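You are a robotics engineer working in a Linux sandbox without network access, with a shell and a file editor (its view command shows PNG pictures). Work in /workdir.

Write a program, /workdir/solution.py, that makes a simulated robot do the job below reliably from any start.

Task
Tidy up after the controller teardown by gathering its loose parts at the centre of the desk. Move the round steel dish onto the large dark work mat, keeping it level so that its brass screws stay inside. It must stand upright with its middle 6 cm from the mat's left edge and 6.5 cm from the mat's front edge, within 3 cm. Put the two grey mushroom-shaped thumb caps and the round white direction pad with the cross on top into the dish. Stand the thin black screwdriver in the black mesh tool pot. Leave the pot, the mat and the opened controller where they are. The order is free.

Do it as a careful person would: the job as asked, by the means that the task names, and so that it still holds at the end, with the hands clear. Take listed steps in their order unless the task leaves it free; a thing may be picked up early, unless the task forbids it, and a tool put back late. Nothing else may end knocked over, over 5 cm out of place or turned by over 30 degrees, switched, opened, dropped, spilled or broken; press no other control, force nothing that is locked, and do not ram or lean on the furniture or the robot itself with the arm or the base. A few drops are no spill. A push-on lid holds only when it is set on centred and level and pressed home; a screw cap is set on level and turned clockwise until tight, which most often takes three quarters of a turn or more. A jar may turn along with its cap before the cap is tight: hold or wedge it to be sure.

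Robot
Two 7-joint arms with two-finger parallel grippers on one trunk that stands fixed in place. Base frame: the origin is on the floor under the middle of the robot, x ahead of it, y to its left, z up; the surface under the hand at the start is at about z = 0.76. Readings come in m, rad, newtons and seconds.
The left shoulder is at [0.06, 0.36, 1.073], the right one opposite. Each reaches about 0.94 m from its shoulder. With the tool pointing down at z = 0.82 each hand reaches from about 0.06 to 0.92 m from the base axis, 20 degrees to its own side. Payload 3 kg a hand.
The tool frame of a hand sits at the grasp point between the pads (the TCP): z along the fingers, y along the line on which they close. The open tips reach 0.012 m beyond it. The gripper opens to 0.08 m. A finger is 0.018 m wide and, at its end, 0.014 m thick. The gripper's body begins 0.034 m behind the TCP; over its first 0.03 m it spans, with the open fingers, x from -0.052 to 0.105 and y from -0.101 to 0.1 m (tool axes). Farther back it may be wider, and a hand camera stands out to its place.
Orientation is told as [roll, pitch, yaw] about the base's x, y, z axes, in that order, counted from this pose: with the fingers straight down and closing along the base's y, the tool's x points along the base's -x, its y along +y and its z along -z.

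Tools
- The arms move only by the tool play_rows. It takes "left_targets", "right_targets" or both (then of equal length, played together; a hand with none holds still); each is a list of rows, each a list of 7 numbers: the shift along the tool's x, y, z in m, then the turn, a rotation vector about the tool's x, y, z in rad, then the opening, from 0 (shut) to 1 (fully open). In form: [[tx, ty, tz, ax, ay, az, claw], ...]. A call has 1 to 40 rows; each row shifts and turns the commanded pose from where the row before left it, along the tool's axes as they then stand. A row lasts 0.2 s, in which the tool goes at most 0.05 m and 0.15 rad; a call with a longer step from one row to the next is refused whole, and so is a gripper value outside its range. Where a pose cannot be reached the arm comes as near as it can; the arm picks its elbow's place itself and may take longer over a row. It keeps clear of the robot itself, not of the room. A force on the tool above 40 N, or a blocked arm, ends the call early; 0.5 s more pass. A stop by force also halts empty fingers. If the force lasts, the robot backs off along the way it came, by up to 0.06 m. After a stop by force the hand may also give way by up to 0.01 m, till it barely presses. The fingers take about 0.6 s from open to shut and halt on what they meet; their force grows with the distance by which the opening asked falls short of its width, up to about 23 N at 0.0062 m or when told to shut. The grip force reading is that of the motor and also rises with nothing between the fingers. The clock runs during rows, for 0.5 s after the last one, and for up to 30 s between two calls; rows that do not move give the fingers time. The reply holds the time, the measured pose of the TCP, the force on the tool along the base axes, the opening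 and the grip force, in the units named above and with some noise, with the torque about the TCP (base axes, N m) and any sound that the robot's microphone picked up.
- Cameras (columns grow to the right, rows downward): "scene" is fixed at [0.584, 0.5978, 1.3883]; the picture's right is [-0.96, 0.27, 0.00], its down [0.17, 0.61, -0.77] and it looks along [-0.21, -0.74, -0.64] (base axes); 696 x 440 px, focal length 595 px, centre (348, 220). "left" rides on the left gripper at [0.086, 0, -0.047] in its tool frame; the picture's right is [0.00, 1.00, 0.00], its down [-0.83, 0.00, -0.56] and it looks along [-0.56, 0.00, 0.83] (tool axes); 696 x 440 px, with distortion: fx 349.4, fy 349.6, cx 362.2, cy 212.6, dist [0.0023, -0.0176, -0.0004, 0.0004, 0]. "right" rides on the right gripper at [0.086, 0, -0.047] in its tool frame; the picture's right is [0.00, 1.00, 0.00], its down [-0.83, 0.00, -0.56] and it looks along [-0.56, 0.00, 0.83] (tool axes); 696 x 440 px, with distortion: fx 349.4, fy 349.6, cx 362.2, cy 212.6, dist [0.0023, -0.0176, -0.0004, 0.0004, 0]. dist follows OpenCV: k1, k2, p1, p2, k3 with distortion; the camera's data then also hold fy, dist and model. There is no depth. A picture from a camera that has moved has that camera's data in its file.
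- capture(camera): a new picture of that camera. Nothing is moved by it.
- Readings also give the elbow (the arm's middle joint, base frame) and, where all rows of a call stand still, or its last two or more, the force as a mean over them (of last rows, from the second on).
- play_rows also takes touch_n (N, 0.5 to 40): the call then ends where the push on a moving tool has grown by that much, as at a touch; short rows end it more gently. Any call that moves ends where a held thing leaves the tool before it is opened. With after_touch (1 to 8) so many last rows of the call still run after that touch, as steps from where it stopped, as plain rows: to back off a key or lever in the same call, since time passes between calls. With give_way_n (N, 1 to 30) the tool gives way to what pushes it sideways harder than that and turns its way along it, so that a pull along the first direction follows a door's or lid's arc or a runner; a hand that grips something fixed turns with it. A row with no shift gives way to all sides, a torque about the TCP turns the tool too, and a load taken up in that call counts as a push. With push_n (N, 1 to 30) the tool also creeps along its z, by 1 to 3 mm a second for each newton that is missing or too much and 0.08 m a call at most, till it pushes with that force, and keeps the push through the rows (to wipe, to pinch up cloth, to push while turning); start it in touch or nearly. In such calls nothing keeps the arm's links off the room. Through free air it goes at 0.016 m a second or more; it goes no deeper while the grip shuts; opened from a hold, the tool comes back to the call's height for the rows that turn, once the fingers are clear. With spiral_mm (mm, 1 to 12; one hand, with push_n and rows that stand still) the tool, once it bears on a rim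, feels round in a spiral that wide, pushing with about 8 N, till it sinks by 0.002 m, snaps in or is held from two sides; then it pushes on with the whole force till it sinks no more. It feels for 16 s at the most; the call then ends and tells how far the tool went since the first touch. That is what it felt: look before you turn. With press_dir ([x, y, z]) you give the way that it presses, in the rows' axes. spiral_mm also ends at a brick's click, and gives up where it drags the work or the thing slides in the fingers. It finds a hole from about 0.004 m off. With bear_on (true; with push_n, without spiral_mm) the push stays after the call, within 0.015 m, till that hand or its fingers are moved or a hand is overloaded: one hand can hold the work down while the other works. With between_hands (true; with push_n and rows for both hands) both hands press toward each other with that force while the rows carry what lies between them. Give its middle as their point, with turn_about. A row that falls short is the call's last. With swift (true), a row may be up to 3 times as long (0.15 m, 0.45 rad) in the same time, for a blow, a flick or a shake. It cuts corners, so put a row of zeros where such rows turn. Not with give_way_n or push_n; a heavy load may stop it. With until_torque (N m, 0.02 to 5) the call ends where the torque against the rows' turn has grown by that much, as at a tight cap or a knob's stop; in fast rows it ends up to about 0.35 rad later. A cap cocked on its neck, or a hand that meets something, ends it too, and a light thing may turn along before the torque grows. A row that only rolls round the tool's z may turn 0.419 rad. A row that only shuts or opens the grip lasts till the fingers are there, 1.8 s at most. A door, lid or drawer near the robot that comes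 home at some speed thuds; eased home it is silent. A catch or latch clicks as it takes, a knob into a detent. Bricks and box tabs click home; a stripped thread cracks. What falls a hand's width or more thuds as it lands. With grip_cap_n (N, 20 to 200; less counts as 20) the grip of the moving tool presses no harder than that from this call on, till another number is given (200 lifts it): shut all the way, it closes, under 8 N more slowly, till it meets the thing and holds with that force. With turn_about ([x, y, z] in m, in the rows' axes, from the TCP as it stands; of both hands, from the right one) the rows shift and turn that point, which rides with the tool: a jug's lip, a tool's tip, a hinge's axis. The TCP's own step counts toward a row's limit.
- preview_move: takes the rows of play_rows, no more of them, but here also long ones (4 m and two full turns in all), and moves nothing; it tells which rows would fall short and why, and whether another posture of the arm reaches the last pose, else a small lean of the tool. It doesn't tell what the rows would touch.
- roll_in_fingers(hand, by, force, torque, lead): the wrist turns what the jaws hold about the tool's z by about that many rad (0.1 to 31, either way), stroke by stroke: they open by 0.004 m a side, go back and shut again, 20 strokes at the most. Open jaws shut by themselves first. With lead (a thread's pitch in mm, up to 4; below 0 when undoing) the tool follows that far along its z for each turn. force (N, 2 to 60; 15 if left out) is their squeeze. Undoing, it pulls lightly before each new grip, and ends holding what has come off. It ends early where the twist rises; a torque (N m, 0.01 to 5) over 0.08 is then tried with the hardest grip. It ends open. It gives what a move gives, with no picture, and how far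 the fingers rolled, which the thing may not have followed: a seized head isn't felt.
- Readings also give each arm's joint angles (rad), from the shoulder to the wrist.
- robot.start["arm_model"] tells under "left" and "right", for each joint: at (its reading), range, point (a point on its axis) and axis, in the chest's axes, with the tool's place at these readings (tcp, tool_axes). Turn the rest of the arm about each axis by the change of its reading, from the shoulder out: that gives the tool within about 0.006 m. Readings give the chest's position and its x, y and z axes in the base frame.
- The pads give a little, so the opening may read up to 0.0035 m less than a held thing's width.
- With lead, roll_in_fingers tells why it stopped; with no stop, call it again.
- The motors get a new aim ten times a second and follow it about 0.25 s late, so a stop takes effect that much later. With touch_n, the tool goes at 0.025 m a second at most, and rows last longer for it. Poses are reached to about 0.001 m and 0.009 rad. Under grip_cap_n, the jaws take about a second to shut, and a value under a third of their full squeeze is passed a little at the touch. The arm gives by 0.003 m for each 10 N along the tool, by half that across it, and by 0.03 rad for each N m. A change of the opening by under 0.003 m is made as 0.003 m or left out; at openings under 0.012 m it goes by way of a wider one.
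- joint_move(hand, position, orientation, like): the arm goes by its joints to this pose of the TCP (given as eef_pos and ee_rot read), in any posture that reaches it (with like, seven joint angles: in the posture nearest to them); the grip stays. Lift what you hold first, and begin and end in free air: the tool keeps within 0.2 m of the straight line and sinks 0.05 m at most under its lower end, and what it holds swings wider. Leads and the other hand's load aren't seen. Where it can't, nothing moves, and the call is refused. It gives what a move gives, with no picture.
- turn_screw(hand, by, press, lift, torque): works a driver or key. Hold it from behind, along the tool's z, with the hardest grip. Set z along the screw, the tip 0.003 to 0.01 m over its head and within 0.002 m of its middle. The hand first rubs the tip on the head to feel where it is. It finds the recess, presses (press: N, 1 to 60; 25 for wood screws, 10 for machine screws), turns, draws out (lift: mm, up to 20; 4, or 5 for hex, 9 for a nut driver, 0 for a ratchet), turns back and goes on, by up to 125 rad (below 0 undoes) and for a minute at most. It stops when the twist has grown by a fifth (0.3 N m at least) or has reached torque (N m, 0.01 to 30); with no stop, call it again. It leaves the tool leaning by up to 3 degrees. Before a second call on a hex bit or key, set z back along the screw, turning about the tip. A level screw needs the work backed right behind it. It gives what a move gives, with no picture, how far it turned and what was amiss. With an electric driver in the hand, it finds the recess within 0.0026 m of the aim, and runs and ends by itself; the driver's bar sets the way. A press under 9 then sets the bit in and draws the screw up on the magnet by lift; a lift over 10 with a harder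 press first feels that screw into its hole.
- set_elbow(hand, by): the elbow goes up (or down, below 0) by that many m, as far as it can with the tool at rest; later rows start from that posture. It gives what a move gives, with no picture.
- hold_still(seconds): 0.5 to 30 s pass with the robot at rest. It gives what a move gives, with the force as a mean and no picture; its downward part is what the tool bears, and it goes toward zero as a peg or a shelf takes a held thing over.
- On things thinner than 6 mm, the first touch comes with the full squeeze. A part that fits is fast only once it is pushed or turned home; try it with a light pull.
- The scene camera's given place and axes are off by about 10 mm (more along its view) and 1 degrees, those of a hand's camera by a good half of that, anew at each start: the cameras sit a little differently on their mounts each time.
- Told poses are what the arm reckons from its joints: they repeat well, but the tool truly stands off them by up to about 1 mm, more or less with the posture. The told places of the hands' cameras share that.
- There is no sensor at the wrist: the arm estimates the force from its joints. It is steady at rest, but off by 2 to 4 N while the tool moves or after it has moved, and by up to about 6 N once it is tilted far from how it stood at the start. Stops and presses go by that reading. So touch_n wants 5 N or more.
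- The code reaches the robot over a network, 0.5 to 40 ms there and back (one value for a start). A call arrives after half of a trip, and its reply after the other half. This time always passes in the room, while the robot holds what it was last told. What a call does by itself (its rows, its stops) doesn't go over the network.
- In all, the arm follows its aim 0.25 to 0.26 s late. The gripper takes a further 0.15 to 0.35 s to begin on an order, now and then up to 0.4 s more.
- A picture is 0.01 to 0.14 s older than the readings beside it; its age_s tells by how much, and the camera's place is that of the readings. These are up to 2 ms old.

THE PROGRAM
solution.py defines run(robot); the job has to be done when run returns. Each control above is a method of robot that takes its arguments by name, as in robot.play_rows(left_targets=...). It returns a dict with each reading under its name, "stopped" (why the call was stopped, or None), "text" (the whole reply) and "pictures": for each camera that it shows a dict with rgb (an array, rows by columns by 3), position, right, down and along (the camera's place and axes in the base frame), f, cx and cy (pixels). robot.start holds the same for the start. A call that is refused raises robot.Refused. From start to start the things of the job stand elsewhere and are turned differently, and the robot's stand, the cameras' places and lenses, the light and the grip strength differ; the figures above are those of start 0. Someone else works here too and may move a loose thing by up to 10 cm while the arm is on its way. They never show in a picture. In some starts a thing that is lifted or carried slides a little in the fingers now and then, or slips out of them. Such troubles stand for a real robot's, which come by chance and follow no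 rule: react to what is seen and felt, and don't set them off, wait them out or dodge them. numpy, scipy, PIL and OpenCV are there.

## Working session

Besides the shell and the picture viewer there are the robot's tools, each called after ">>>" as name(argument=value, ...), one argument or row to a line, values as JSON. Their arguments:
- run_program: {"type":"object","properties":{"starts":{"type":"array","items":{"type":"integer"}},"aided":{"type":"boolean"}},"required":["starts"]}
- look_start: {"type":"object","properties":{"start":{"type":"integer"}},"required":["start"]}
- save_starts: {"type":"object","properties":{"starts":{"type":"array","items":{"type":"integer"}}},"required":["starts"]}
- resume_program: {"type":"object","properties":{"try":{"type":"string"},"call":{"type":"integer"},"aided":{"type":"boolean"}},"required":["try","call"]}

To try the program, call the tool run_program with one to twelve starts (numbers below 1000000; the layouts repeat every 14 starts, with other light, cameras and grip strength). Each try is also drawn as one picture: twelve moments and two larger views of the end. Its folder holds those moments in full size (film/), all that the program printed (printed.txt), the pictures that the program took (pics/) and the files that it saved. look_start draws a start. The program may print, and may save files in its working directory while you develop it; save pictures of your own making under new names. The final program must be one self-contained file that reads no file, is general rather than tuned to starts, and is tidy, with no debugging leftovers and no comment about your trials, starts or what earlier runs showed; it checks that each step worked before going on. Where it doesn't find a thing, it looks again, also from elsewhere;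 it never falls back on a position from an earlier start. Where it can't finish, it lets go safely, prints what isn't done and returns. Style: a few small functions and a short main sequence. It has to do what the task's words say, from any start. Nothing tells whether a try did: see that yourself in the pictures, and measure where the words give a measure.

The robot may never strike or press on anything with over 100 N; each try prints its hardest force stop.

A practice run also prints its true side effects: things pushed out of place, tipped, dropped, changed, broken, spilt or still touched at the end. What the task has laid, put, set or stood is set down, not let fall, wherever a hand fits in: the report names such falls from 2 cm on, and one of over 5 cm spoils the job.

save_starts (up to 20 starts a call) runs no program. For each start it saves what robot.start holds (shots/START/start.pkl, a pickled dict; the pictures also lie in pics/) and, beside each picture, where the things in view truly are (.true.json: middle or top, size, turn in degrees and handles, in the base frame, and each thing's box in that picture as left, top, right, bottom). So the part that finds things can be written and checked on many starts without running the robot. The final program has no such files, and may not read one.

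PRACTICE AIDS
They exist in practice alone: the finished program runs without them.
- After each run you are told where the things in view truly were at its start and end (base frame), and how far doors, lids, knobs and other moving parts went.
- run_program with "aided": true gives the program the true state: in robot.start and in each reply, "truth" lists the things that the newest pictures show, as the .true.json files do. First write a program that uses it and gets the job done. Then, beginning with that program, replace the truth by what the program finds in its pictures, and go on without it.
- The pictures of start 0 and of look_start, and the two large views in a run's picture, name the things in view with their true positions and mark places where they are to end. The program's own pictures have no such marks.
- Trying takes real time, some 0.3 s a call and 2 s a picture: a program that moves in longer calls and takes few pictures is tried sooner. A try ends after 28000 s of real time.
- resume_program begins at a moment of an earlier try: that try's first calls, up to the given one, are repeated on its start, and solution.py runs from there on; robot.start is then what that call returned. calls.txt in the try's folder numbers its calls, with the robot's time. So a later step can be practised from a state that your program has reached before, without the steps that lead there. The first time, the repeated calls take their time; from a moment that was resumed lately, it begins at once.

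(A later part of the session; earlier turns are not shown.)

```bash
cd /workdir && cat dev/main.py
```

```text
"""Put the thumb caps and the pad in the dish, the screwdriver in the pot and the dish on the mat.

Everything is found with the hand cameras. A place is (x, y) in the base frame, a height counts from the
desk top, and a pose is (x, y, z, roll, pitch, yaw) with its angles in degrees.
"""
import itertools

import cv2
import numpy as np
from scipy.optimize import least_squares
from scipy.spatial.transform import Rotation

DESK = 0.76
MAT = 0.003                                      # thickness of the mat
SAFE = 0.18                                      # height at which the hand clears all that it works with
TRIES = 4
CELL = 0.001                                     # grain of the plan views
FINGER_ROW = 305                                 # the fingers fill the picture below this row
CAMERA = np.array([0.086, 0, -0.048])            # in the tool frame
SIGHT = 24.4                                     # degrees from the tool's z to the middle of the free picture
FINGERTIP = np.array([0, 0, 0.0115])
HAND = np.array([point for box in (              # points on the fingers, the body, its box and the camera
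    ((-0.009, 0.009), (-0.035, -0.02, 0.02, 0.035), (0.011,)),
    ((-0.012, 0.012), (-0.046, 0, 0.046), (-0.015,)),
    ((-0.021, 0.021), np.linspace(-0.1, 0.1, 9), (-0.034, -0.12)),
    ((-0.052, 0.07, 0.108), (-0.02, 0.02), (-0.046,))) for point in itertools.product(*box)])

DISH_RINGS = {0.024: ((0.05, 0.8), (0.0535, -0.45)), 0.012: ((0.042, 0.25),)}  # height: (radius, weight)
POT_RINGS = {0.097: ((0.039, 0.55), (0.044, -0.3)), 0.004: ((0.038, 0.45),)}
PART_RADIUS = 0.0125
DRIVER_OUTLINE = (                               # handle, shaft and butt: (from, to, inner, outer) on it and off it
    ((-0.065, -0.005, 0, 0.006), (-0.065, -0.005, 0.008, 0.016)),
    ((0.005, 0.06, 0, 0.0025), (0.006, 0.066, 0.005, 0.012)),
    ((-0.068, -0.056, 0, 0.005), (-0.084, -0.072, 0, 0.005)))
DRIVER_TIP = np.array([0.0946, 0, 0.0662])       # in the tool frame, once the handle is gripped
GOAL = (0.065, 0.06)                             # the dish's middle from the mat's front and left edge
DISH_SIDE = 110                                  # bearing of the stretch of rim that is kept free for the fingers


class Trouble(Exception):
    """A step did not work."""


# Geometry

def heading(angle):
    return np.array([np.cos(np.radians(angle)), np.sin(np.radians(angle))])


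def bearing(way):
    return np.degrees(np.arctan2(way[1], way[0]))


def apart(a, b):
    return np.hypot(a[0] - b[0], a[1] - b[1])


def nearest(places, spot, within=np.inf):
    return min((p for p in places if apart(p, spot) < within), key=lambda p: apart(p, spot), default=None)


def pose_at(place, height, yaw, pitch=0, roll=0):
    return np.array([place[0], place[1], DESK + height, roll, pitch, yaw], float)


def axes(pose):
    return Rotation.from_euler("xyz", pose[3:], degrees=True).as_matrix() @ np.diag([-1.0, 1, -1])


def shifted(pose, x=0, y=0, z=0):
    return pose + [x, y, z, 0, 0, 0]


def raised(pose, height):
    return shifted(pose, z=max(0, DESK + height - pose[2]))


def placing(point, pose):
    """The pose that brings a point of the tool to where the given pose has the TCP."""
    return shifted(pose, *-axes(pose) @ point)


def viewpoint(place, distance, yaw, slant):
    sight = np.array([-np.sin(np.radians(SIGHT)), 0, np.cos(np.radians(SIGHT))])
    return placing(CAMERA + distance * sight, pose_at(place, 0, yaw, SIGHT - slant))


def steps(poses, stride, turn):
    """Short steps through the poses, with a halt at each corner."""
    path = []
    for a, b in zip(poses, poses[1:]):
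        count = int(max(np.linalg.norm((b - a)[:3]) / stride, np.abs(b - a)[3:].sum() / turn)) + 1
        if np.abs(b - a).max() > 1e-6:
            path += list(np.linspace(a, b, count + 1))
    return path or list(poses)


def clearance(poses, obstacles):
    """The least gap between the hand at these poses and upright cylinders (place, radius, height)."""
    points = np.vstack([pose[:3] + HAND @ axes(pose).T for pose in poses]).T
    return min((np.maximum(apart(points, place) - radius, points[2] - DESK - height).min()
                for place, radius, height in obstacles), default=1)


# Seeing

def square(centre, half):
    ticks = np.arange(-round(half / CELL), round(half / CELL) + 1) * CELL
    return np.dstack(np.meshgrid(centre[0] + ticks, centre[1] + ticks, indexing="ij"))


def blur(image, sigma):
    return cv2.GaussianBlur(image, (0, 0), sigma)


def morph(image, operation, size):
    return cv2.morphologyEx(np.float32(image), operation, cv2.getStructuringElement(cv2.MORPH_ELLIPSE, (size, size)))


def correlate(image, kernel):
    return cv2.filter2D(np.float32(image), -1, np.float32(kernel), borderType=cv2.BORDER_CONSTANT)


def blobs(mask, gap, width):
    """The patches of a mask, largest first, with narrow gaps filled and thin bits removed."""
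    count, labels = cv2.connectedComponents(np.uint8(morph(morph(mask, cv2.MORPH_CLOSE, gap), cv2.MORPH_OPEN, width)))
    return sorted((labels == k for k in range(1, count)), key=lambda blob: -blob.sum())


def peaks(score, grid, least):
    """The summits of a score map that reach this much, highest first."""
    summits = (score > least) & (score == cv2.dilate(score, np.ones((25, 25))))
    return list(grid[summits][np.argsort(-score[summits])])


class View:
    """A hand camera's picture, which can be redrawn as a plan of the desk at any height."""

    def __init__(self, picture, mount):
        self.picture = picture
        self.remount(mount)
        distance = (DESK - self.place[2]) / self.frame[2, 2]
        self.grid = square(self.place + distance * self.frame[:, 2], min(0.9 * abs(distance), 0.3))

    def remount(self, mount):
        """Allow for the shift and turn by which the camera sits off its told place."""
        frame = np.column_stack([self.picture[key] for key in ("right", "down", "along")])
        self.place = self.picture["position"] + frame @ mount[:3]
        self.frame = frame @ Rotation.from_rotvec(mount[3:]).as_matrix()

    def rays(self, places, height=0):
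        return (np.insert(places, 2, DESK + height, axis=-1) - self.place) @ self.frame

    def on_desk(self, rays):
        rays = rays @ self.frame.T
        return self.place[:2] + rays[:, :2] * (DESK - self.place[2]) / rays[:, 2:]

    def plan(self, height, sigma=1.2):
        """The logarithm of red, green and blue over the grid, and which cells are in sight."""
        picture, rays = self.picture, self.rays(self.grid, height)
        x, y = np.moveaxis(rays[..., :2] / np.maximum(rays[..., 2:], 1e-3), -1, 0)
        k1, k2, p1, p2, k3 = picture.get("dist", np.zeros(5))
        r2 = np.minimum(x * x + y * y, 2.5)
        gain = 1 + r2 * (k1 + r2 * (k2 + r2 * k3)) + 2 * (p1 * y + p2 * x)
        u = np.float32((x * gain + p2 * r2) * picture["f"] + picture["cx"])
        v = np.float32((y * gain + p1 * r2) * picture.get("fy", picture["f"]) + picture["cy"])
        seen = (u > 1) & (u < picture["rgb"].shape[1] - 2) & (v > 1) & (v < FINGER_ROW) & (self.grid[..., 0] > 0.28)
        rgb = cv2.remap(np.float32(picture["rgb"]), u, v, cv2.INTER_LINEAR, borderMode=cv2.BORDER_REPLICATE)
        return np.moveaxis(np.log(blur(rgb, sigma) + 1.5), -1, 0), seen

    def colours(self, height):
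        """Lightness and warmth (red over green and blue), both counted from the wood nearby."""
        logs, seen = self.plan(height)
        light, warmth = logs.mean(0), logs[0] - logs[1:].mean(0)
        wood = bright = seen & (light >= np.percentile(light[seen], 90) - 0.8)
        for _ in range(2):
            share = cv2.blur(np.float32(wood), (81, 81)) + 0.1
            both = [x - (cv2.blur(wood * x, (81, 81)) + 0.1 * np.median(x[bright])) / share for x in (light, warmth)]
            wood = bright & (np.abs(both[1]) < 0.09)
        return *both, seen


def grain_matches(a, b, reach, half=14):
    """Pairs of places at which two views on the same grid show the same patch of the desk."""
    (first, seen_a), (second, seen_b) = a.plan(0, 0.8), b.plan(0, 0.8)
    first, second = (light - blur(light, 5) for light in (first.max(0), second.max(0)))
    shared, wide = cv2.erode(np.uint8(seen_a & seen_b), np.ones((2 * half + 1,) * 2)), half + reach
    for i, j in itertools.product(range(wide, len(first) - wide, half), repeat=2):
        if shared[i, j]:
            fit = cv2.matchTemplate(second[i - wide:i + wide + 1, j - wide:j + wide + 1],
                                    first[i - half:i + half + 1, j - half:j + half + 1], cv2.TM_CCOEFF_NORMED)
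            best = k, n = np.unravel_index(fit.argmax(), fit.shape)
            if fit[best] > 0.6 and 0 < min(best) and max(best) < 2 * reach:
                rest = [(p - r) / (2 * (p - 2 * q + r) - 1e-9) for p, q, r in (fit[k - 1:k + 2, n], fit[k, n - 1:n + 2])]
                yield a.grid[i, j], a.grid[i, j] + CELL * (np.add(best, rest) - reach)


def camera_mount(views, spot):
    """The camera's shift and turn on the hand for which its views of the wood grain agree."""
    def misfit(mount):
        for view in views:
            view.remount(mount)
        gaps = [(a.on_desk(rays_a) - b.on_desk(rays_b)).ravel() for a, rays_a, b, rays_b in pairs]
        return np.concatenate([*gaps, 0.1 * mount[:3], 0.05 * mount[3:]])

    mount = np.zeros(6)
    for view in views:
        view.grid = square(spot, 0.27)
    for reach in (26, 4):
        pairs = []
        for a, b in itertools.combinations(views, 2):
            places = np.reshape(list(grain_matches(a, b, reach)), (-1, 2, 2))
            pairs.append((a, a.rays(places[:, 0]), b, b.rays(places[:, 1])))
        for loss in ("soft_l1", "cauchy"):
            mount = least_squares(misfit, mount, loss=loss, f_scale=0.0005).x
    return mount


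def roundness(view, rings, floor=0):
    """For each cell, how well the edges around it follow these rings."""
    offset, score = square((0, 0), 0.058) @ [1, 1j], 0
    for height, circles in rings.items():
        logs, seen = view.plan(floor + height, 0.7)
        slope = cv2.Sobel(logs.mean(0), -1, 0, 1) + 1j * cv2.Sobel(logs.mean(0), -1, 1, 0)
        edges = seen * slope ** 2 / (np.abs(slope) ** 2 + 0.6 ** 2)
        bands = [(np.exp(-((np.abs(offset) - radius) / 0.0013) ** 2), weight) for radius, weight in circles]
        kernel = sum(weight * band / band.sum() for band, weight in bands) * np.exp(2j * np.angle(offset))
        score = score + correlate(edges.real, kernel.real) + correlate(edges.imag, kernel.imag)
    return score


def find_dish(view, strictness=1):
    score = np.maximum(roundness(view, DISH_RINGS), roundness(view, DISH_RINGS, MAT))
    return peaks(score, view.grid, 0.3 * strictness)


def find_pot(view, strictness=1):
    return peaks(roundness(view, POT_RINGS), view.grid, 0.38 * strictness)


def find_parts(view, strictness=1):
    """Grey or white things of the size of a thumb cap, placed by the edge that faces the camera."""
    light, warmth, seen = view.colours(0.002)
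    inside = morph(np.pad(seen, 1), cv2.MORPH_ERODE, 7)[1:-1, 1:-1]
    places = []
    for blob in blobs(seen & (light > -1.2) & (warmth < -0.1) & (warmth > -0.5), 7, 11):
        cells = view.grid[blob]
        middle = cells.mean(0)
        short, long = sorted(cv2.minAreaRect(np.float32(cells))[1])
        slant, away = apart(middle, view.place) / (view.place[2] - DESK), heading(bearing(middle - view.place[:2]))
        if inside[blob].all() and 0.019 * strictness < short < 0.032 and long < 0.035 + 0.02 * slant:
            places.append(middle + (((cells - middle) @ away).min() + PART_RADIUS - 0.001) * away)
    return places


def find_driver(view, strictness=1):
    """The lying screwdriver's middle and the bearing of its tip: it is duller than wood and than the mat."""
    light, warmth, seen = view.colours(0.009)
    logs, _ = view.plan(0.009)
    teal = logs[1:].mean(0) - logs[0]
    mat = np.median(np.append(teal[seen & (teal > 0.35)], 0.55))
    black = np.clip(np.minimum((mat - teal - 0.12) / 0.18, (-0.06 - warmth) / 0.1), 0, 1)
    black = np.where(seen, black * (logs.mean(0) > 1.8) * (light < -0.1), 0.3)[::2, ::2]
    offset, found = square((0, 0), 0.086)[::2, ::2], []
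    for angle in range(0, 360, 4):
        along, across = offset @ heading(angle), np.abs(offset @ heading(angle + 90))
        masks = [[(along > start) & (along < end) & (across >= inner) & (across < outer)
                  for start, end, inner, outer in boxes] for boxes in DRIVER_OUTLINE]
        scores = [correlate(black, on / on.sum() - off / off.sum()) for on, off in masks]
        found.append((np.min(scores, 0) + np.mean(scores, 0)) / 2)
    turned = np.dstack([view.grid[::2, ::2], 4 * np.argmax(found, 0)])
    return peaks(np.max(found, 0), turned, 0.55 * strictness)


def find_mat(view):
    """The dish's goal, followed by the corners of the mat as far as it is in sight."""
    light, warmth, seen = view.colours(MAT)
    for blob in blobs(seen & (light < -0.8) & (warmth < -0.35), 5, 25)[:1]:
        corners = cv2.boxPoints(cv2.minAreaRect(np.float32(view.grid[blob])))
        corners = np.roll(corners, -np.argmax(corners @ [-1, 1]), 0)
        right, back = sorted(corners[[1, 3]] - corners[0], key=lambda side: side[1])
        if np.hypot(*right) > 0.2 and np.hypot(*back) > 0.1 and seen[apart(view.grid.T, corners[0]).T < 0.012].sum() > 430:
            goal = corners[0] + GOAL[0] * heading(bearing(back)) + GOAL[1] * heading(bearing(right))
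            return [np.append(goal, corners)]
    return []


def find_controller(view):
    (red, green, blue), _ = view.plan(0.04)
    return [view.grid[blob].mean(0) for blob in blobs(np.minimum(red, blue) > green + 0.3, 21, 31)[:1]]


def parts_in_dish(view, dish):
    """Matte discs that stand out light against the dish's floor."""
    view.grid = square(dish, 0.05)
    light = view.plan(0.025)[0].mean(0)
    bumps = morph(morph(light, cv2.MORPH_CLOSE, 7), cv2.MORPH_OPEN, 15) - np.percentile(light[20:-20, 20:-20], 35)
    return peaks(np.float32(blur(bumps, 4) * (apart(view.grid.T, dish).T < 0.033)), view.grid, 0.2)


def changed_area(before, after, place, radius, height):
    """How much of a level disc looks different in two views, in square metres."""
    before.grid = after.grid = square(place, radius)
    change = np.abs(before.plan(height, 2)[0].mean(0) - after.plan(height, 2)[0].mean(0))
    return ((change > 0.35) & (apart(after.grid.T, place).T < radius)).sum() * CELL ** 2


# Moving

class Arm:
    def __init__(self, robot, name, side):
        self.robot, self.name, self.side = robot, name, side
        self.reply, self.opening, self.yaw = robot.start, 0.08, 0
        self.posture = self.read("joint angles")
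        self.mount, self.views, self.trail = np.zeros(6), [], []

    def read(self, key):
        return self.reply[f"{self.name}_{key}"]

    def pose(self):
        pose = np.append(self.read("eef_pos"), np.degrees(self.read("ee_rot")))
        pose[5] += 360 * round((self.yaw - pose[5]) / 360)
        return pose

    def azimuth(self, place):
        """The bearing of a place from this arm's shoulder."""
        return bearing(place[:2] - np.array([0.06, 0.36 * self.side]))

    def rows(self, path):
        turns = [Rotation.from_matrix(axes(a).T @ axes(b)).as_rotvec() for a, b in zip(path, path[1:])]
        return [[*map(float, axes(a).T @ (b - a)[:3]), *map(float, turn), self.opening / 0.08]
                for a, b, turn in zip(path, path[1:], turns)]

    def play(self, rows, **options):
        self.reply = self.robot.play_rows(**{f"{self.name}_targets": rows}, **options)
        return self.reply["stopped"]

    def move(self, *poses, stride=0.04, turn=8, slack=0.006, **options):
        """Go through the poses and end within slack of the last. Only an awaited touch may stop the move."""
        path = steps([self.pose(), *poses], stride, turn)
        for first in range(0, len(path) - 1, 40):
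            piece = path[first:first + 41]
            stopped = self.play(self.rows(piece), **options)
            reached = min(range(len(piece)), key=lambda k: np.linalg.norm(piece[k][:3] - self.read("eef_pos")))
            self.yaw = piece[reached if stopped else -1][5]
            self.trail += piece[:reached + 1]
            if stopped and "as much as was asked" not in stopped:
                raise Trouble(stopped)
            if stopped:
                break
        error = self.pose() - poses[-1]
        if np.linalg.norm(error[:3]) > slack or np.abs(error[3:]).max() > 600 * slack:
            raise Trouble(f"the {self.name} hand did not get there")

    def route(self, pose):
        """Over the things on the desk, and round the corner nearer the robot, as the lamp stands at the back."""
        start, end = raised(self.pose(), SAFE), raised(pose, SAFE)
        near, far = sorted((start, end), key=lambda each: each[0])
        return start, shifted(far, x=near[0] - far[0]), end, pose

    def travel(self, pose, **options):
        self.move(*self.route(pose), **options)

    def reaches(self, pose):
        rows = self.rows(steps([self.pose(), *self.route(pose)], 0.2, 60))
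        return "in reach" in self.robot.preview_move(**{f"{self.name}_targets": rows})["text"]

    def choose(self, poses, obstacles):
        """The first of the poses that keeps clear of the obstacles and is in reach."""
        gaps = [min(clearance([pose], obstacles), 0.02) for pose in poses]
        for k in np.argsort(np.negative(gaps), kind="stable"):
            if gaps[k] > 0 and self.reaches(poses[k]):
                return poses[k]
        raise Trouble(f"the {self.name} hand has no way to get at it")

    def grip(self, opening, **options):
        self.opening = opening
        self.play([[0, 0, 0, 0, 0, 0, opening / 0.08]] * 2, **options)

    def take(self, force, least, most):
        """Shut the fingers and check that they hold something of the right width."""
        self.grip(0, grip_cap_n=force)
        self.trail = []
        if not least < self.read("grip_width") < most:
            raise Trouble("the fingers missed it")

    def release(self):
        """Open a little and draw the fingers out lengthwise."""
        self.grip(min(max(self.read("grip_width") + 0.012, self.opening), 0.08))
        self.trail = []
        self.move(shifted(placing([0, 0, 0.055], self.pose()), z=0.015), stride=0.012, slack=0.03)

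    def recover(self):
        """Take what is still held back the way it came, let go, and untwist the arm in free air."""
        if self.opening == 0 and self.read("grip_width") > 0.001 and self.trail:
            self.move(*self.trail[::-1], stride=0.02, slack=1)
        if self.pose()[2] < DESK + SAFE:
            self.release()
        self.move(raised(self.pose(), SAFE), slack=1)
        self.park()

    def park(self):
        pose = pose_at((0.38, 0.4 * self.side), 0.33, 0)
        self.travel(pose, slack=1)
        if np.abs(np.subtract(self.read("joint angles"), self.posture))[4] > 1.5:
            self.reply = self.robot.joint_move(hand=self.name, position=list(pose[:3]), orientation=[0, 0, 0], like=self.posture)

    def view(self):
        self.views.append(View(self.robot.capture(camera=self.name)["pictures"][self.name], self.mount))
        return self.views[-1]

    def look_at(self, place, distance=0.27):
        """A view from above, more slanted the farther away the place is."""
        pose = viewpoint(place, distance, 0, np.interp(place[0], (0.42, 0.7), (8, 30)))
        pose[0] = min(pose[0], np.interp(pose[1], (-0.28, -0.2), (0.57, 0.75)))
        self.travel(pose, slack=1)
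        return self.view()

    def survey(self):
        """Look over this side of the desk from three directions and learn how the camera sits on the hand."""
        spot = (0.48, 0.2 * self.side)
        for distance, yaw, slant in ((0.33, 55 * self.side, 28), (0.38, 0, 6), (0.33, -55 * self.side, 28)):
            self.move(viewpoint(spot, distance, yaw, slant), slack=1)
            self.view()
        self.mount = camera_mount(self.views[-3:], spot)
        self.views = [View(view.picture, self.mount) for view in self.views[-3:]]

    def seek(self, finder, *hints):
        """Find a thing from right above: at the hinted places first, then all over this arm's part of the desk."""
        sweep = [(x, y * self.side) for y, xs in ((0.3, (0.42, 0.56, 0.7)), (0, (0.7, 0.56, 0.42))) for x in xs]
        for spot, distance in [(hint, 0.27) for hint in hints] + [(spot, 0.33) for spot in sweep]:
            for _ in range(3):
                found = nearest(finder(self.look_at(spot, distance)), spot)
                if found is None:
                    break
                if apart(found, spot) < 0.03 and distance < 0.3:
                    return found
                spot, distance = found, 0.27
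        raise Trouble("it is nowhere to be seen")

    def close_in(self, finder, place, approach, slack):
        """Approach a thing and look again from there; if it has been moved meanwhile, follow it."""
        for _ in range(TRIES):
            pose = approach(place)
            if nearest(finder(self.view(), 0.6), place, slack) is not None:
                return place, pose
            place = self.seek(finder, place)
        raise Trouble("it is not where it was seen")


# The job

class Desk:
    """Where things were last seen."""

    def __init__(self, left, right):
        right.survey()
        self.pot = right.seek(find_pot, *sightings(right.views, find_pot))
        self.pot_top = 0.098
        self.drivers = sightings(right.views, find_driver)
        right.park()
        left.survey()
        self.mat = left.seek(find_mat, (0.68, 0.03))
        self.controller = sightings(left.views[-1:], find_controller)
        self.dish = left.seek(self.dishes, *sightings(left.views, self.dishes))
        self.parts = sightings(left.views, self.loose_parts)
        self.in_dish = []

    def floor(self, place):
        outline = np.float32(self.mat[2:]).reshape(4, 2)
        return MAT if cv2.pointPolygonTest(outline, (float(place[0]), float(place[1])), True) > -0.01 else 0

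    def through_pot(self, view, place):
        ray = np.linspace(place, place + (view.place[:2] - place) * self.pot_top / (view.place[2] - DESK), 10)
        return nearest(ray, self.pot, 0.04) is not None

    def dishes(self, view, strictness=1):
        return [dish for dish in find_dish(view, strictness) if not self.through_pot(view, dish)]

    def loose_parts(self, view, strictness=1):
        return [part for part in find_parts(view, strictness) if not self.through_pot(view, part)
                and apart(part, self.dish) > 0.055 and nearest(self.controller, part, 0.09) is None]

    def tall_things(self):
        return [(self.pot, 0.045, self.pot_top)] + [(place, 0.07, 0.045) for place in self.controller]

    def things_beside(self, spot):
        small = [(self.dish, 0.05, 0.024)] + [(part, PART_RADIUS, 0.02) for part in self.parts]
        return self.tall_things() + [thing for thing in small if apart(thing[0], spot) > 0.02]


def sightings(views, finder):
    """The different places at which the finder sees its thing in these views."""
    places = []
    for place in itertools.chain(*map(finder, views[::-1])):
        if nearest(places, place, 0.02) is None:
            places.append(place)
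    return places


def pick_part(arm, desk):
    def approach(part):
        yaws = arm.azimuth(part) + np.array(sorted(range(-165, 91, 15), key=lambda turn: abs(turn - 10)))
        grasp = arm.choose([pose_at(part, desk.floor(part) + 0.0135, yaw) for yaw in yaws], desk.things_beside(part))
        arm.opening = 0.042
        arm.travel(raised(grasp, 0.08))
        return grasp

    part = arm.seek(desk.loose_parts, *sorted(desk.parts, key=lambda each: apart(each, desk.dish)))
    desk.parts = [each for each in desk.parts if apart(each, part) > 0.02] + [part]
    part, grasp = arm.close_in(desk.loose_parts, part, approach, 0.007)
    arm.move(grasp, stride=0.006, touch_n=10, slack=0.004)
    arm.take(20, 0.004, 0.03)
    desk.parts = [each for each in desk.parts if apart(each, part) > 0.02]


def drop_off_part(arm, desk):
    """Carry the part as low as the pot allows and set it down on a free spot in the dish."""
    def approach(dish):
        hover = pose_at(dish + 0.025 * heading(yaw), 0.065, yaw)
        for height in (0.06, 0.08, 0.13, SAFE):
            route = raised(arm.pose(), height), raised(hover, height), hover
            if clearance(steps(route[:2], 0.01, 5), desk.tall_things()) > 0.008:
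                break
        arm.move(*route, stride=0.03)

    side = max(DISH_SIDE + np.array([180, 75, -75]),
               key=lambda angle: min([0.02] + [apart(0.02 * heading(angle), part) for part in desk.in_dish]))
    yaw = (side + 110) % 180 - 110
    desk.dish, _ = arm.close_in(desk.dishes, desk.dish, approach, 0.007)
    slot = pose_at(desk.dish + 0.02 * heading(side), desk.floor(desk.dish) + 0.029, yaw)
    arm.move(raised(slot, 0.06))
    arm.move(slot, stride=0.005, touch_n=10, slack=0.015)
    arm.opening = 0.032
    arm.release()


def look_into_dish(arm, desk):
    desk.dish = arm.seek(desk.dishes, desk.dish)
    desk.in_dish = [part - desk.dish for part in parts_in_dish(arm.views[-1], desk.dish)]


def gather_part(arm, desk):
    before = len(desk.in_dish)
    pick_part(arm, desk)
    drop_off_part(arm, desk)
    look_into_dish(arm, desk)
    print("in dish", before, len(desk.in_dish))


def pick_driver(arm, desk):
    """Grip the handle near its end, leaning back, so that the screwdriver can be turned upright."""
    def approach(driver):
        way = heading(driver[2])
        yaw = min((driver[2] - 180 + 125) % 360 - 125, 225)
        grasp = pose_at(driver[:2] - 0.049 * way, desk.floor(driver) + 0.016, yaw, 30)
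        arm.opening = 0.04
        arm.travel(shifted(grasp, *-0.015 * way, 0.095))
        return grasp

    desk.drivers = [arm.seek(find_driver, *desk.drivers, desk.mat[:2] - [0, 0.17])]
    _, grasp = arm.close_in(find_driver, desk.drivers[0], approach, 0.015)
    arm.move(shifted(grasp, z=0.025))
    arm.move(grasp, stride=0.005, touch_n=8, slack=0.004)
    arm.take(200, 0.008, 0.015)


def stand_driver(arm, desk):
    def approach(pot):
        yaw = arm.azimuth(pot) - 85
        arm.travel(pose_at(pot + 0.055 * heading(yaw), 0.17, yaw, 30))
        return yaw

    def tip_at(aside, height, pitch):
        return placing(DRIVER_TIP, pose_at(desk.pot + aside * heading(yaw), height, yaw, pitch))

    desk.pot = arm.seek(find_pot, desk.pot)
    empty = arm.views[-1]
    pick_driver(arm, desk)
    desk.pot, yaw = arm.close_in(find_pot, desk.pot, approach, 0.012)
    arm.move(tip_at(-0.04, 0.13, 0), tip_at(-0.015, 0.122, -30), tip_at(0, 0.12, -60))
    arm.move(tip_at(0, 0.07, -60), tip_at(0.012, 0.02, -49), stride=0.02)
    arm.move(tip_at(0.012, -0.006, -49), stride=0.003, touch_n=6, slack=0.03)
    arm.release()
    desk.pot_top = 0.145
    desk.pot = arm.seek(find_pot, desk.pot)
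    print("changed", changed_area(empty, arm.views[-1], desk.pot, 0.034, 0.098))


def move_dish(arm, desk):
    """Pinch the dish's flared wall with the hand leaning out, which holds it level, and carry it just off the desk."""
    def hold(place, rise, lean, side):
        return placing(FINGERTIP, pose_at(place[:2] + 0.0445 * heading(side), 0.015 + rise, side - 90, roll=-lean))

    def approach(dish):
        sides = DISH_SIDE + np.array([0, -20, 20, -45, 45, -80])
        grasp = arm.choose([hold(dish, desk.floor(dish), 29, side) for side in sides], desk.tall_things())
        arm.opening = 0.016
        arm.travel(placing([0, 0, 0.045], grasp))
        return grasp

    dish, grasp = arm.close_in(desk.dishes, arm.seek(desk.dishes, desk.dish), approach, 0.007)
    desk.dish, side = dish, grasp[5] + 90
    arm.move(grasp, stride=0.005, touch_n=7, slack=0.004)
    arm.take(200, 0.0005, 0.007)
    arm.move(hold(dish, desk.floor(dish) + 0.004, 32, side), hold(dish, 0.013, 33, side), stride=0.003, turn=1)
    arm.move(hold(desk.mat, 0.013, 33, side), stride=0.015)
    arm.move(hold(desk.mat, MAT + 0.004, 32, side), hold(desk.mat, MAT, 29, side), stride=0.002, turn=1)
    arm.release()
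    desk.dish = desk.mat[:2]
    look_into_dish(arm, desk)
    if apart(desk.dish, desk.mat) > 0.015:
        raise Trouble("the dish is not at its place")


def persist(what, step, arm, desk):
    """Try a step until it has worked, letting go safely after each failure."""
    for _ in range(TRIES):
        try:
            step(arm, desk)
            return True
        except (Trouble, arm.robot.Refused) as trouble:
            print(f"{what}: {trouble}")
            arm.recover()
    print("Not done:", what)
    return False


def run(robot):
    left, right = Arm(robot, "left", 1), Arm(robot, "right", -1)
    right.park()
    left.park()
    desk = Desk(left, right)
    for _ in range(3):
        persist("putting a part in the dish", gather_part, left, desk)
    left.park()
    persist("standing the screwdriver in the pot", stand_driver, right, desk)
    right.park()
    persist("moving the dish onto the mat", move_dish, left, desk)
    left.park()
```

```bash
cd /workdir && cat dev/hooks.py && cat dev/build.sh && ls runs/008_start0 && ls runs dev
```

```text
# ---- development hooks ----
import pickle as _pickle, sys as _sys, time as _time, traceback as _tb
np.set_printoptions(precision=3, suppress=True, linewidth=220)
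_OUT = open("out.txt", "w")
_LOG, _TRUE, _S = [], {}, {}
_print = print
def print(*a):
    _print(*a); _print("PRINT", *a, file=_OUT, flush=True)
def _say(*a): _print(*a, file=_OUT, flush=True)
def _where():
    names = [f.name for f in _tb.extract_stack() if f.filename == __file_name__ and not f.name.startswith('_') and f.name not in ('call', 'run', 'persist', 'play', 'move', 'view', 'wrapped', '<module>')]
    return '/'.join(names)
__file_name__ = _where.__code__.co_filename
def _watch(r, hand):
    if 'truth' not in r: return
    new = {}
    caps = [t for t in r['truth'] if 'thumb cap' in t['name']]
    for key, name in dict(dish='screw dish', mat='black work mat', driver='precision screwdriver', pot='tool pot', pad='direction pad').items():
        for t in r['truth']:
            if name in t['name']: new[key] = t
    if len(caps) == 2: new['cap0'], new['cap1'] = caps
    elif caps:
        ks = [k for k in ('cap0', 'cap1') if k in _TRUE]
        new[min(ks, key=lambda k: np.linalg.norm(np.subtract(_TRUE[k]['centre'], caps[0]['centre']))) if len(ks) == 2 else 'cap%d' % len(ks)] = caps[0]
    for k, t in new.items():
        if k in _TRUE and 'centre' in t and (np.linalg.norm(np.subtract(t['centre'], _TRUE[k]['centre'])) > 0.0025 or abs(t['tilt'] - _TRUE[k]['tilt']) > 2):
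            p = _S.get(hand)
            _say('        T', k, t['centre'], 'yaw', t['yaw'], 'tilt', t['tilt'], 'in tool', None if p is None else (axes(p).T @ (t['centre'] - p[:3])))
        _TRUE[k] = t
class _Proxy:
    def __init__(self, robot): self._r, self.start, self.Refused, self.n = robot, robot.start, robot.Refused, 0
    def __getattr__(self, name):
        def call(**kw):
            hand = kw.get('camera') or kw.get('hand') or ('left' if 'left_targets' in kw else 'right')
            self.n += 1
            try: r = getattr(self._r, name)(**kw)
            except self.Refused as e:
                _say(self.n, name, 'REFUSED', e); raise
            if name == 'capture':
                _watch(r, hand)
                _LOG.append(dict(tag=_where(), hand=hand, pic=r['pictures'][hand], truth={k: dict(v) for k, v in _TRUE.items()}, pose=_S.get(hand), n=self.n))
                _say(self.n, 'capture', len(_LOG) - 1, _where())
            elif name == 'preview_move':
                if 'in reach' not in r['text']: _say(self.n, 'preview', r['text'][:300].replace('\n', ' | '))
            else:
                _S[hand] = p = np.r_[r[hand + '_eef_pos'], np.degrees(r[hand + '_ee_rot'])]
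                extra = {k: v for k, v in r.items() if not any(x in k for x in ['left_', 'right_', 'chest', 'time', 'text', 'stopped', 'truth', 'pictures', 'joints allow'])}
                _say(self.n, f"{r['time']:.1f}", hand[0], _where(), p[:3], p[3:].round(), 'w', r[hand + '_grip_width'], 'F', np.round(r[hand + '_force']), 'q567', np.round(r[hand + '_joint angles'][4:], 1), r['stopped'] or '', str(extra)[:200] if extra else '')
                _watch(r, hand)
            return r
        return call
def _wrap(name):
    f = globals()[name]
    def wrapped(*a):
        _S['peak'] = []; out = f(*a)
        k = dict(find_dish='dish', find_pot='pot', find_driver='driver').get(name)
        err = ''
        if k in _TRUE and out: err = ((out[0][:2] - _TRUE[k]['centre'][:2]) * 1000).round(1)
        if name == 'find_parts' and _TRUE: err = [min(((p - _TRUE[k]['centre'][:2]) * 1000 for k in ('pad', 'cap0', 'cap1') if k in _TRUE), key=lambda e: np.hypot(*e)).round(1) for p in out]
        _say('     ', name, [np.round(p[:3], 3) for p in out] if isinstance(out, list) else out, 'score', _S['peak'], 'err', err)
        return out
    globals()[name] = wrapped
_peaks = peaks
def peaks(score, grid, least):
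    _S['peak'] = np.sort(score[(score > 0.05) & (score == cv2.dilate(score, np.ones((25, 25))))])[::-1][:4].round(2); return _peaks(score, grid, least)
for _n in ('find_dish', 'find_pot', 'find_parts', 'find_driver', 'find_mat', 'find_controller', 'parts_in_dish', 'camera_mount'): _wrap(_n)
_run = run
def run(robot):
    _watch(robot.start, 'left')
    try: _run(_Proxy(robot))
    except Exception:
        _say(_tb.format_exc()); raise
    finally:
        _pickle.dump([{k: v for k, v in l.items() if k != 'pic'} | dict(pic={k: v for k, v in l['pic'].items()}) for l in _LOG], open('log.pkl', 'wb'))
#!/bin/sh
cd /workdir
if [ "$1" = clean ]; then cp dev/main.py solution.py; else cat dev/main.py dev/hooks.py > solution.py; fi
python3 -m py_compile solution.py && wc -l dev/main.py
calls.txt
film
film.png
log.pkl
out.txt
pics
printed.txt
solution.py
dev:
aided1.py
base.py
base2.py
build.sh
cal0.py
cams.py
data.py
g.png
grid.py
hooks.py
m1.png
m2.png
m3.png
m4.png
m5.png
main.py
meas.py
meas2.py
mont.py
q0.npy
summ.py
t_cal.py
t_drv.py
t_main.py
t_parts.py
t_ring.py
t_ring2.py
t_ring3.py
vis0.py
vis1.py

runs:
002_start0
003_start0
004_start4
005_start5
006_start0
006_start1
006_start2
006_start3
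007_start3
008_start0
```

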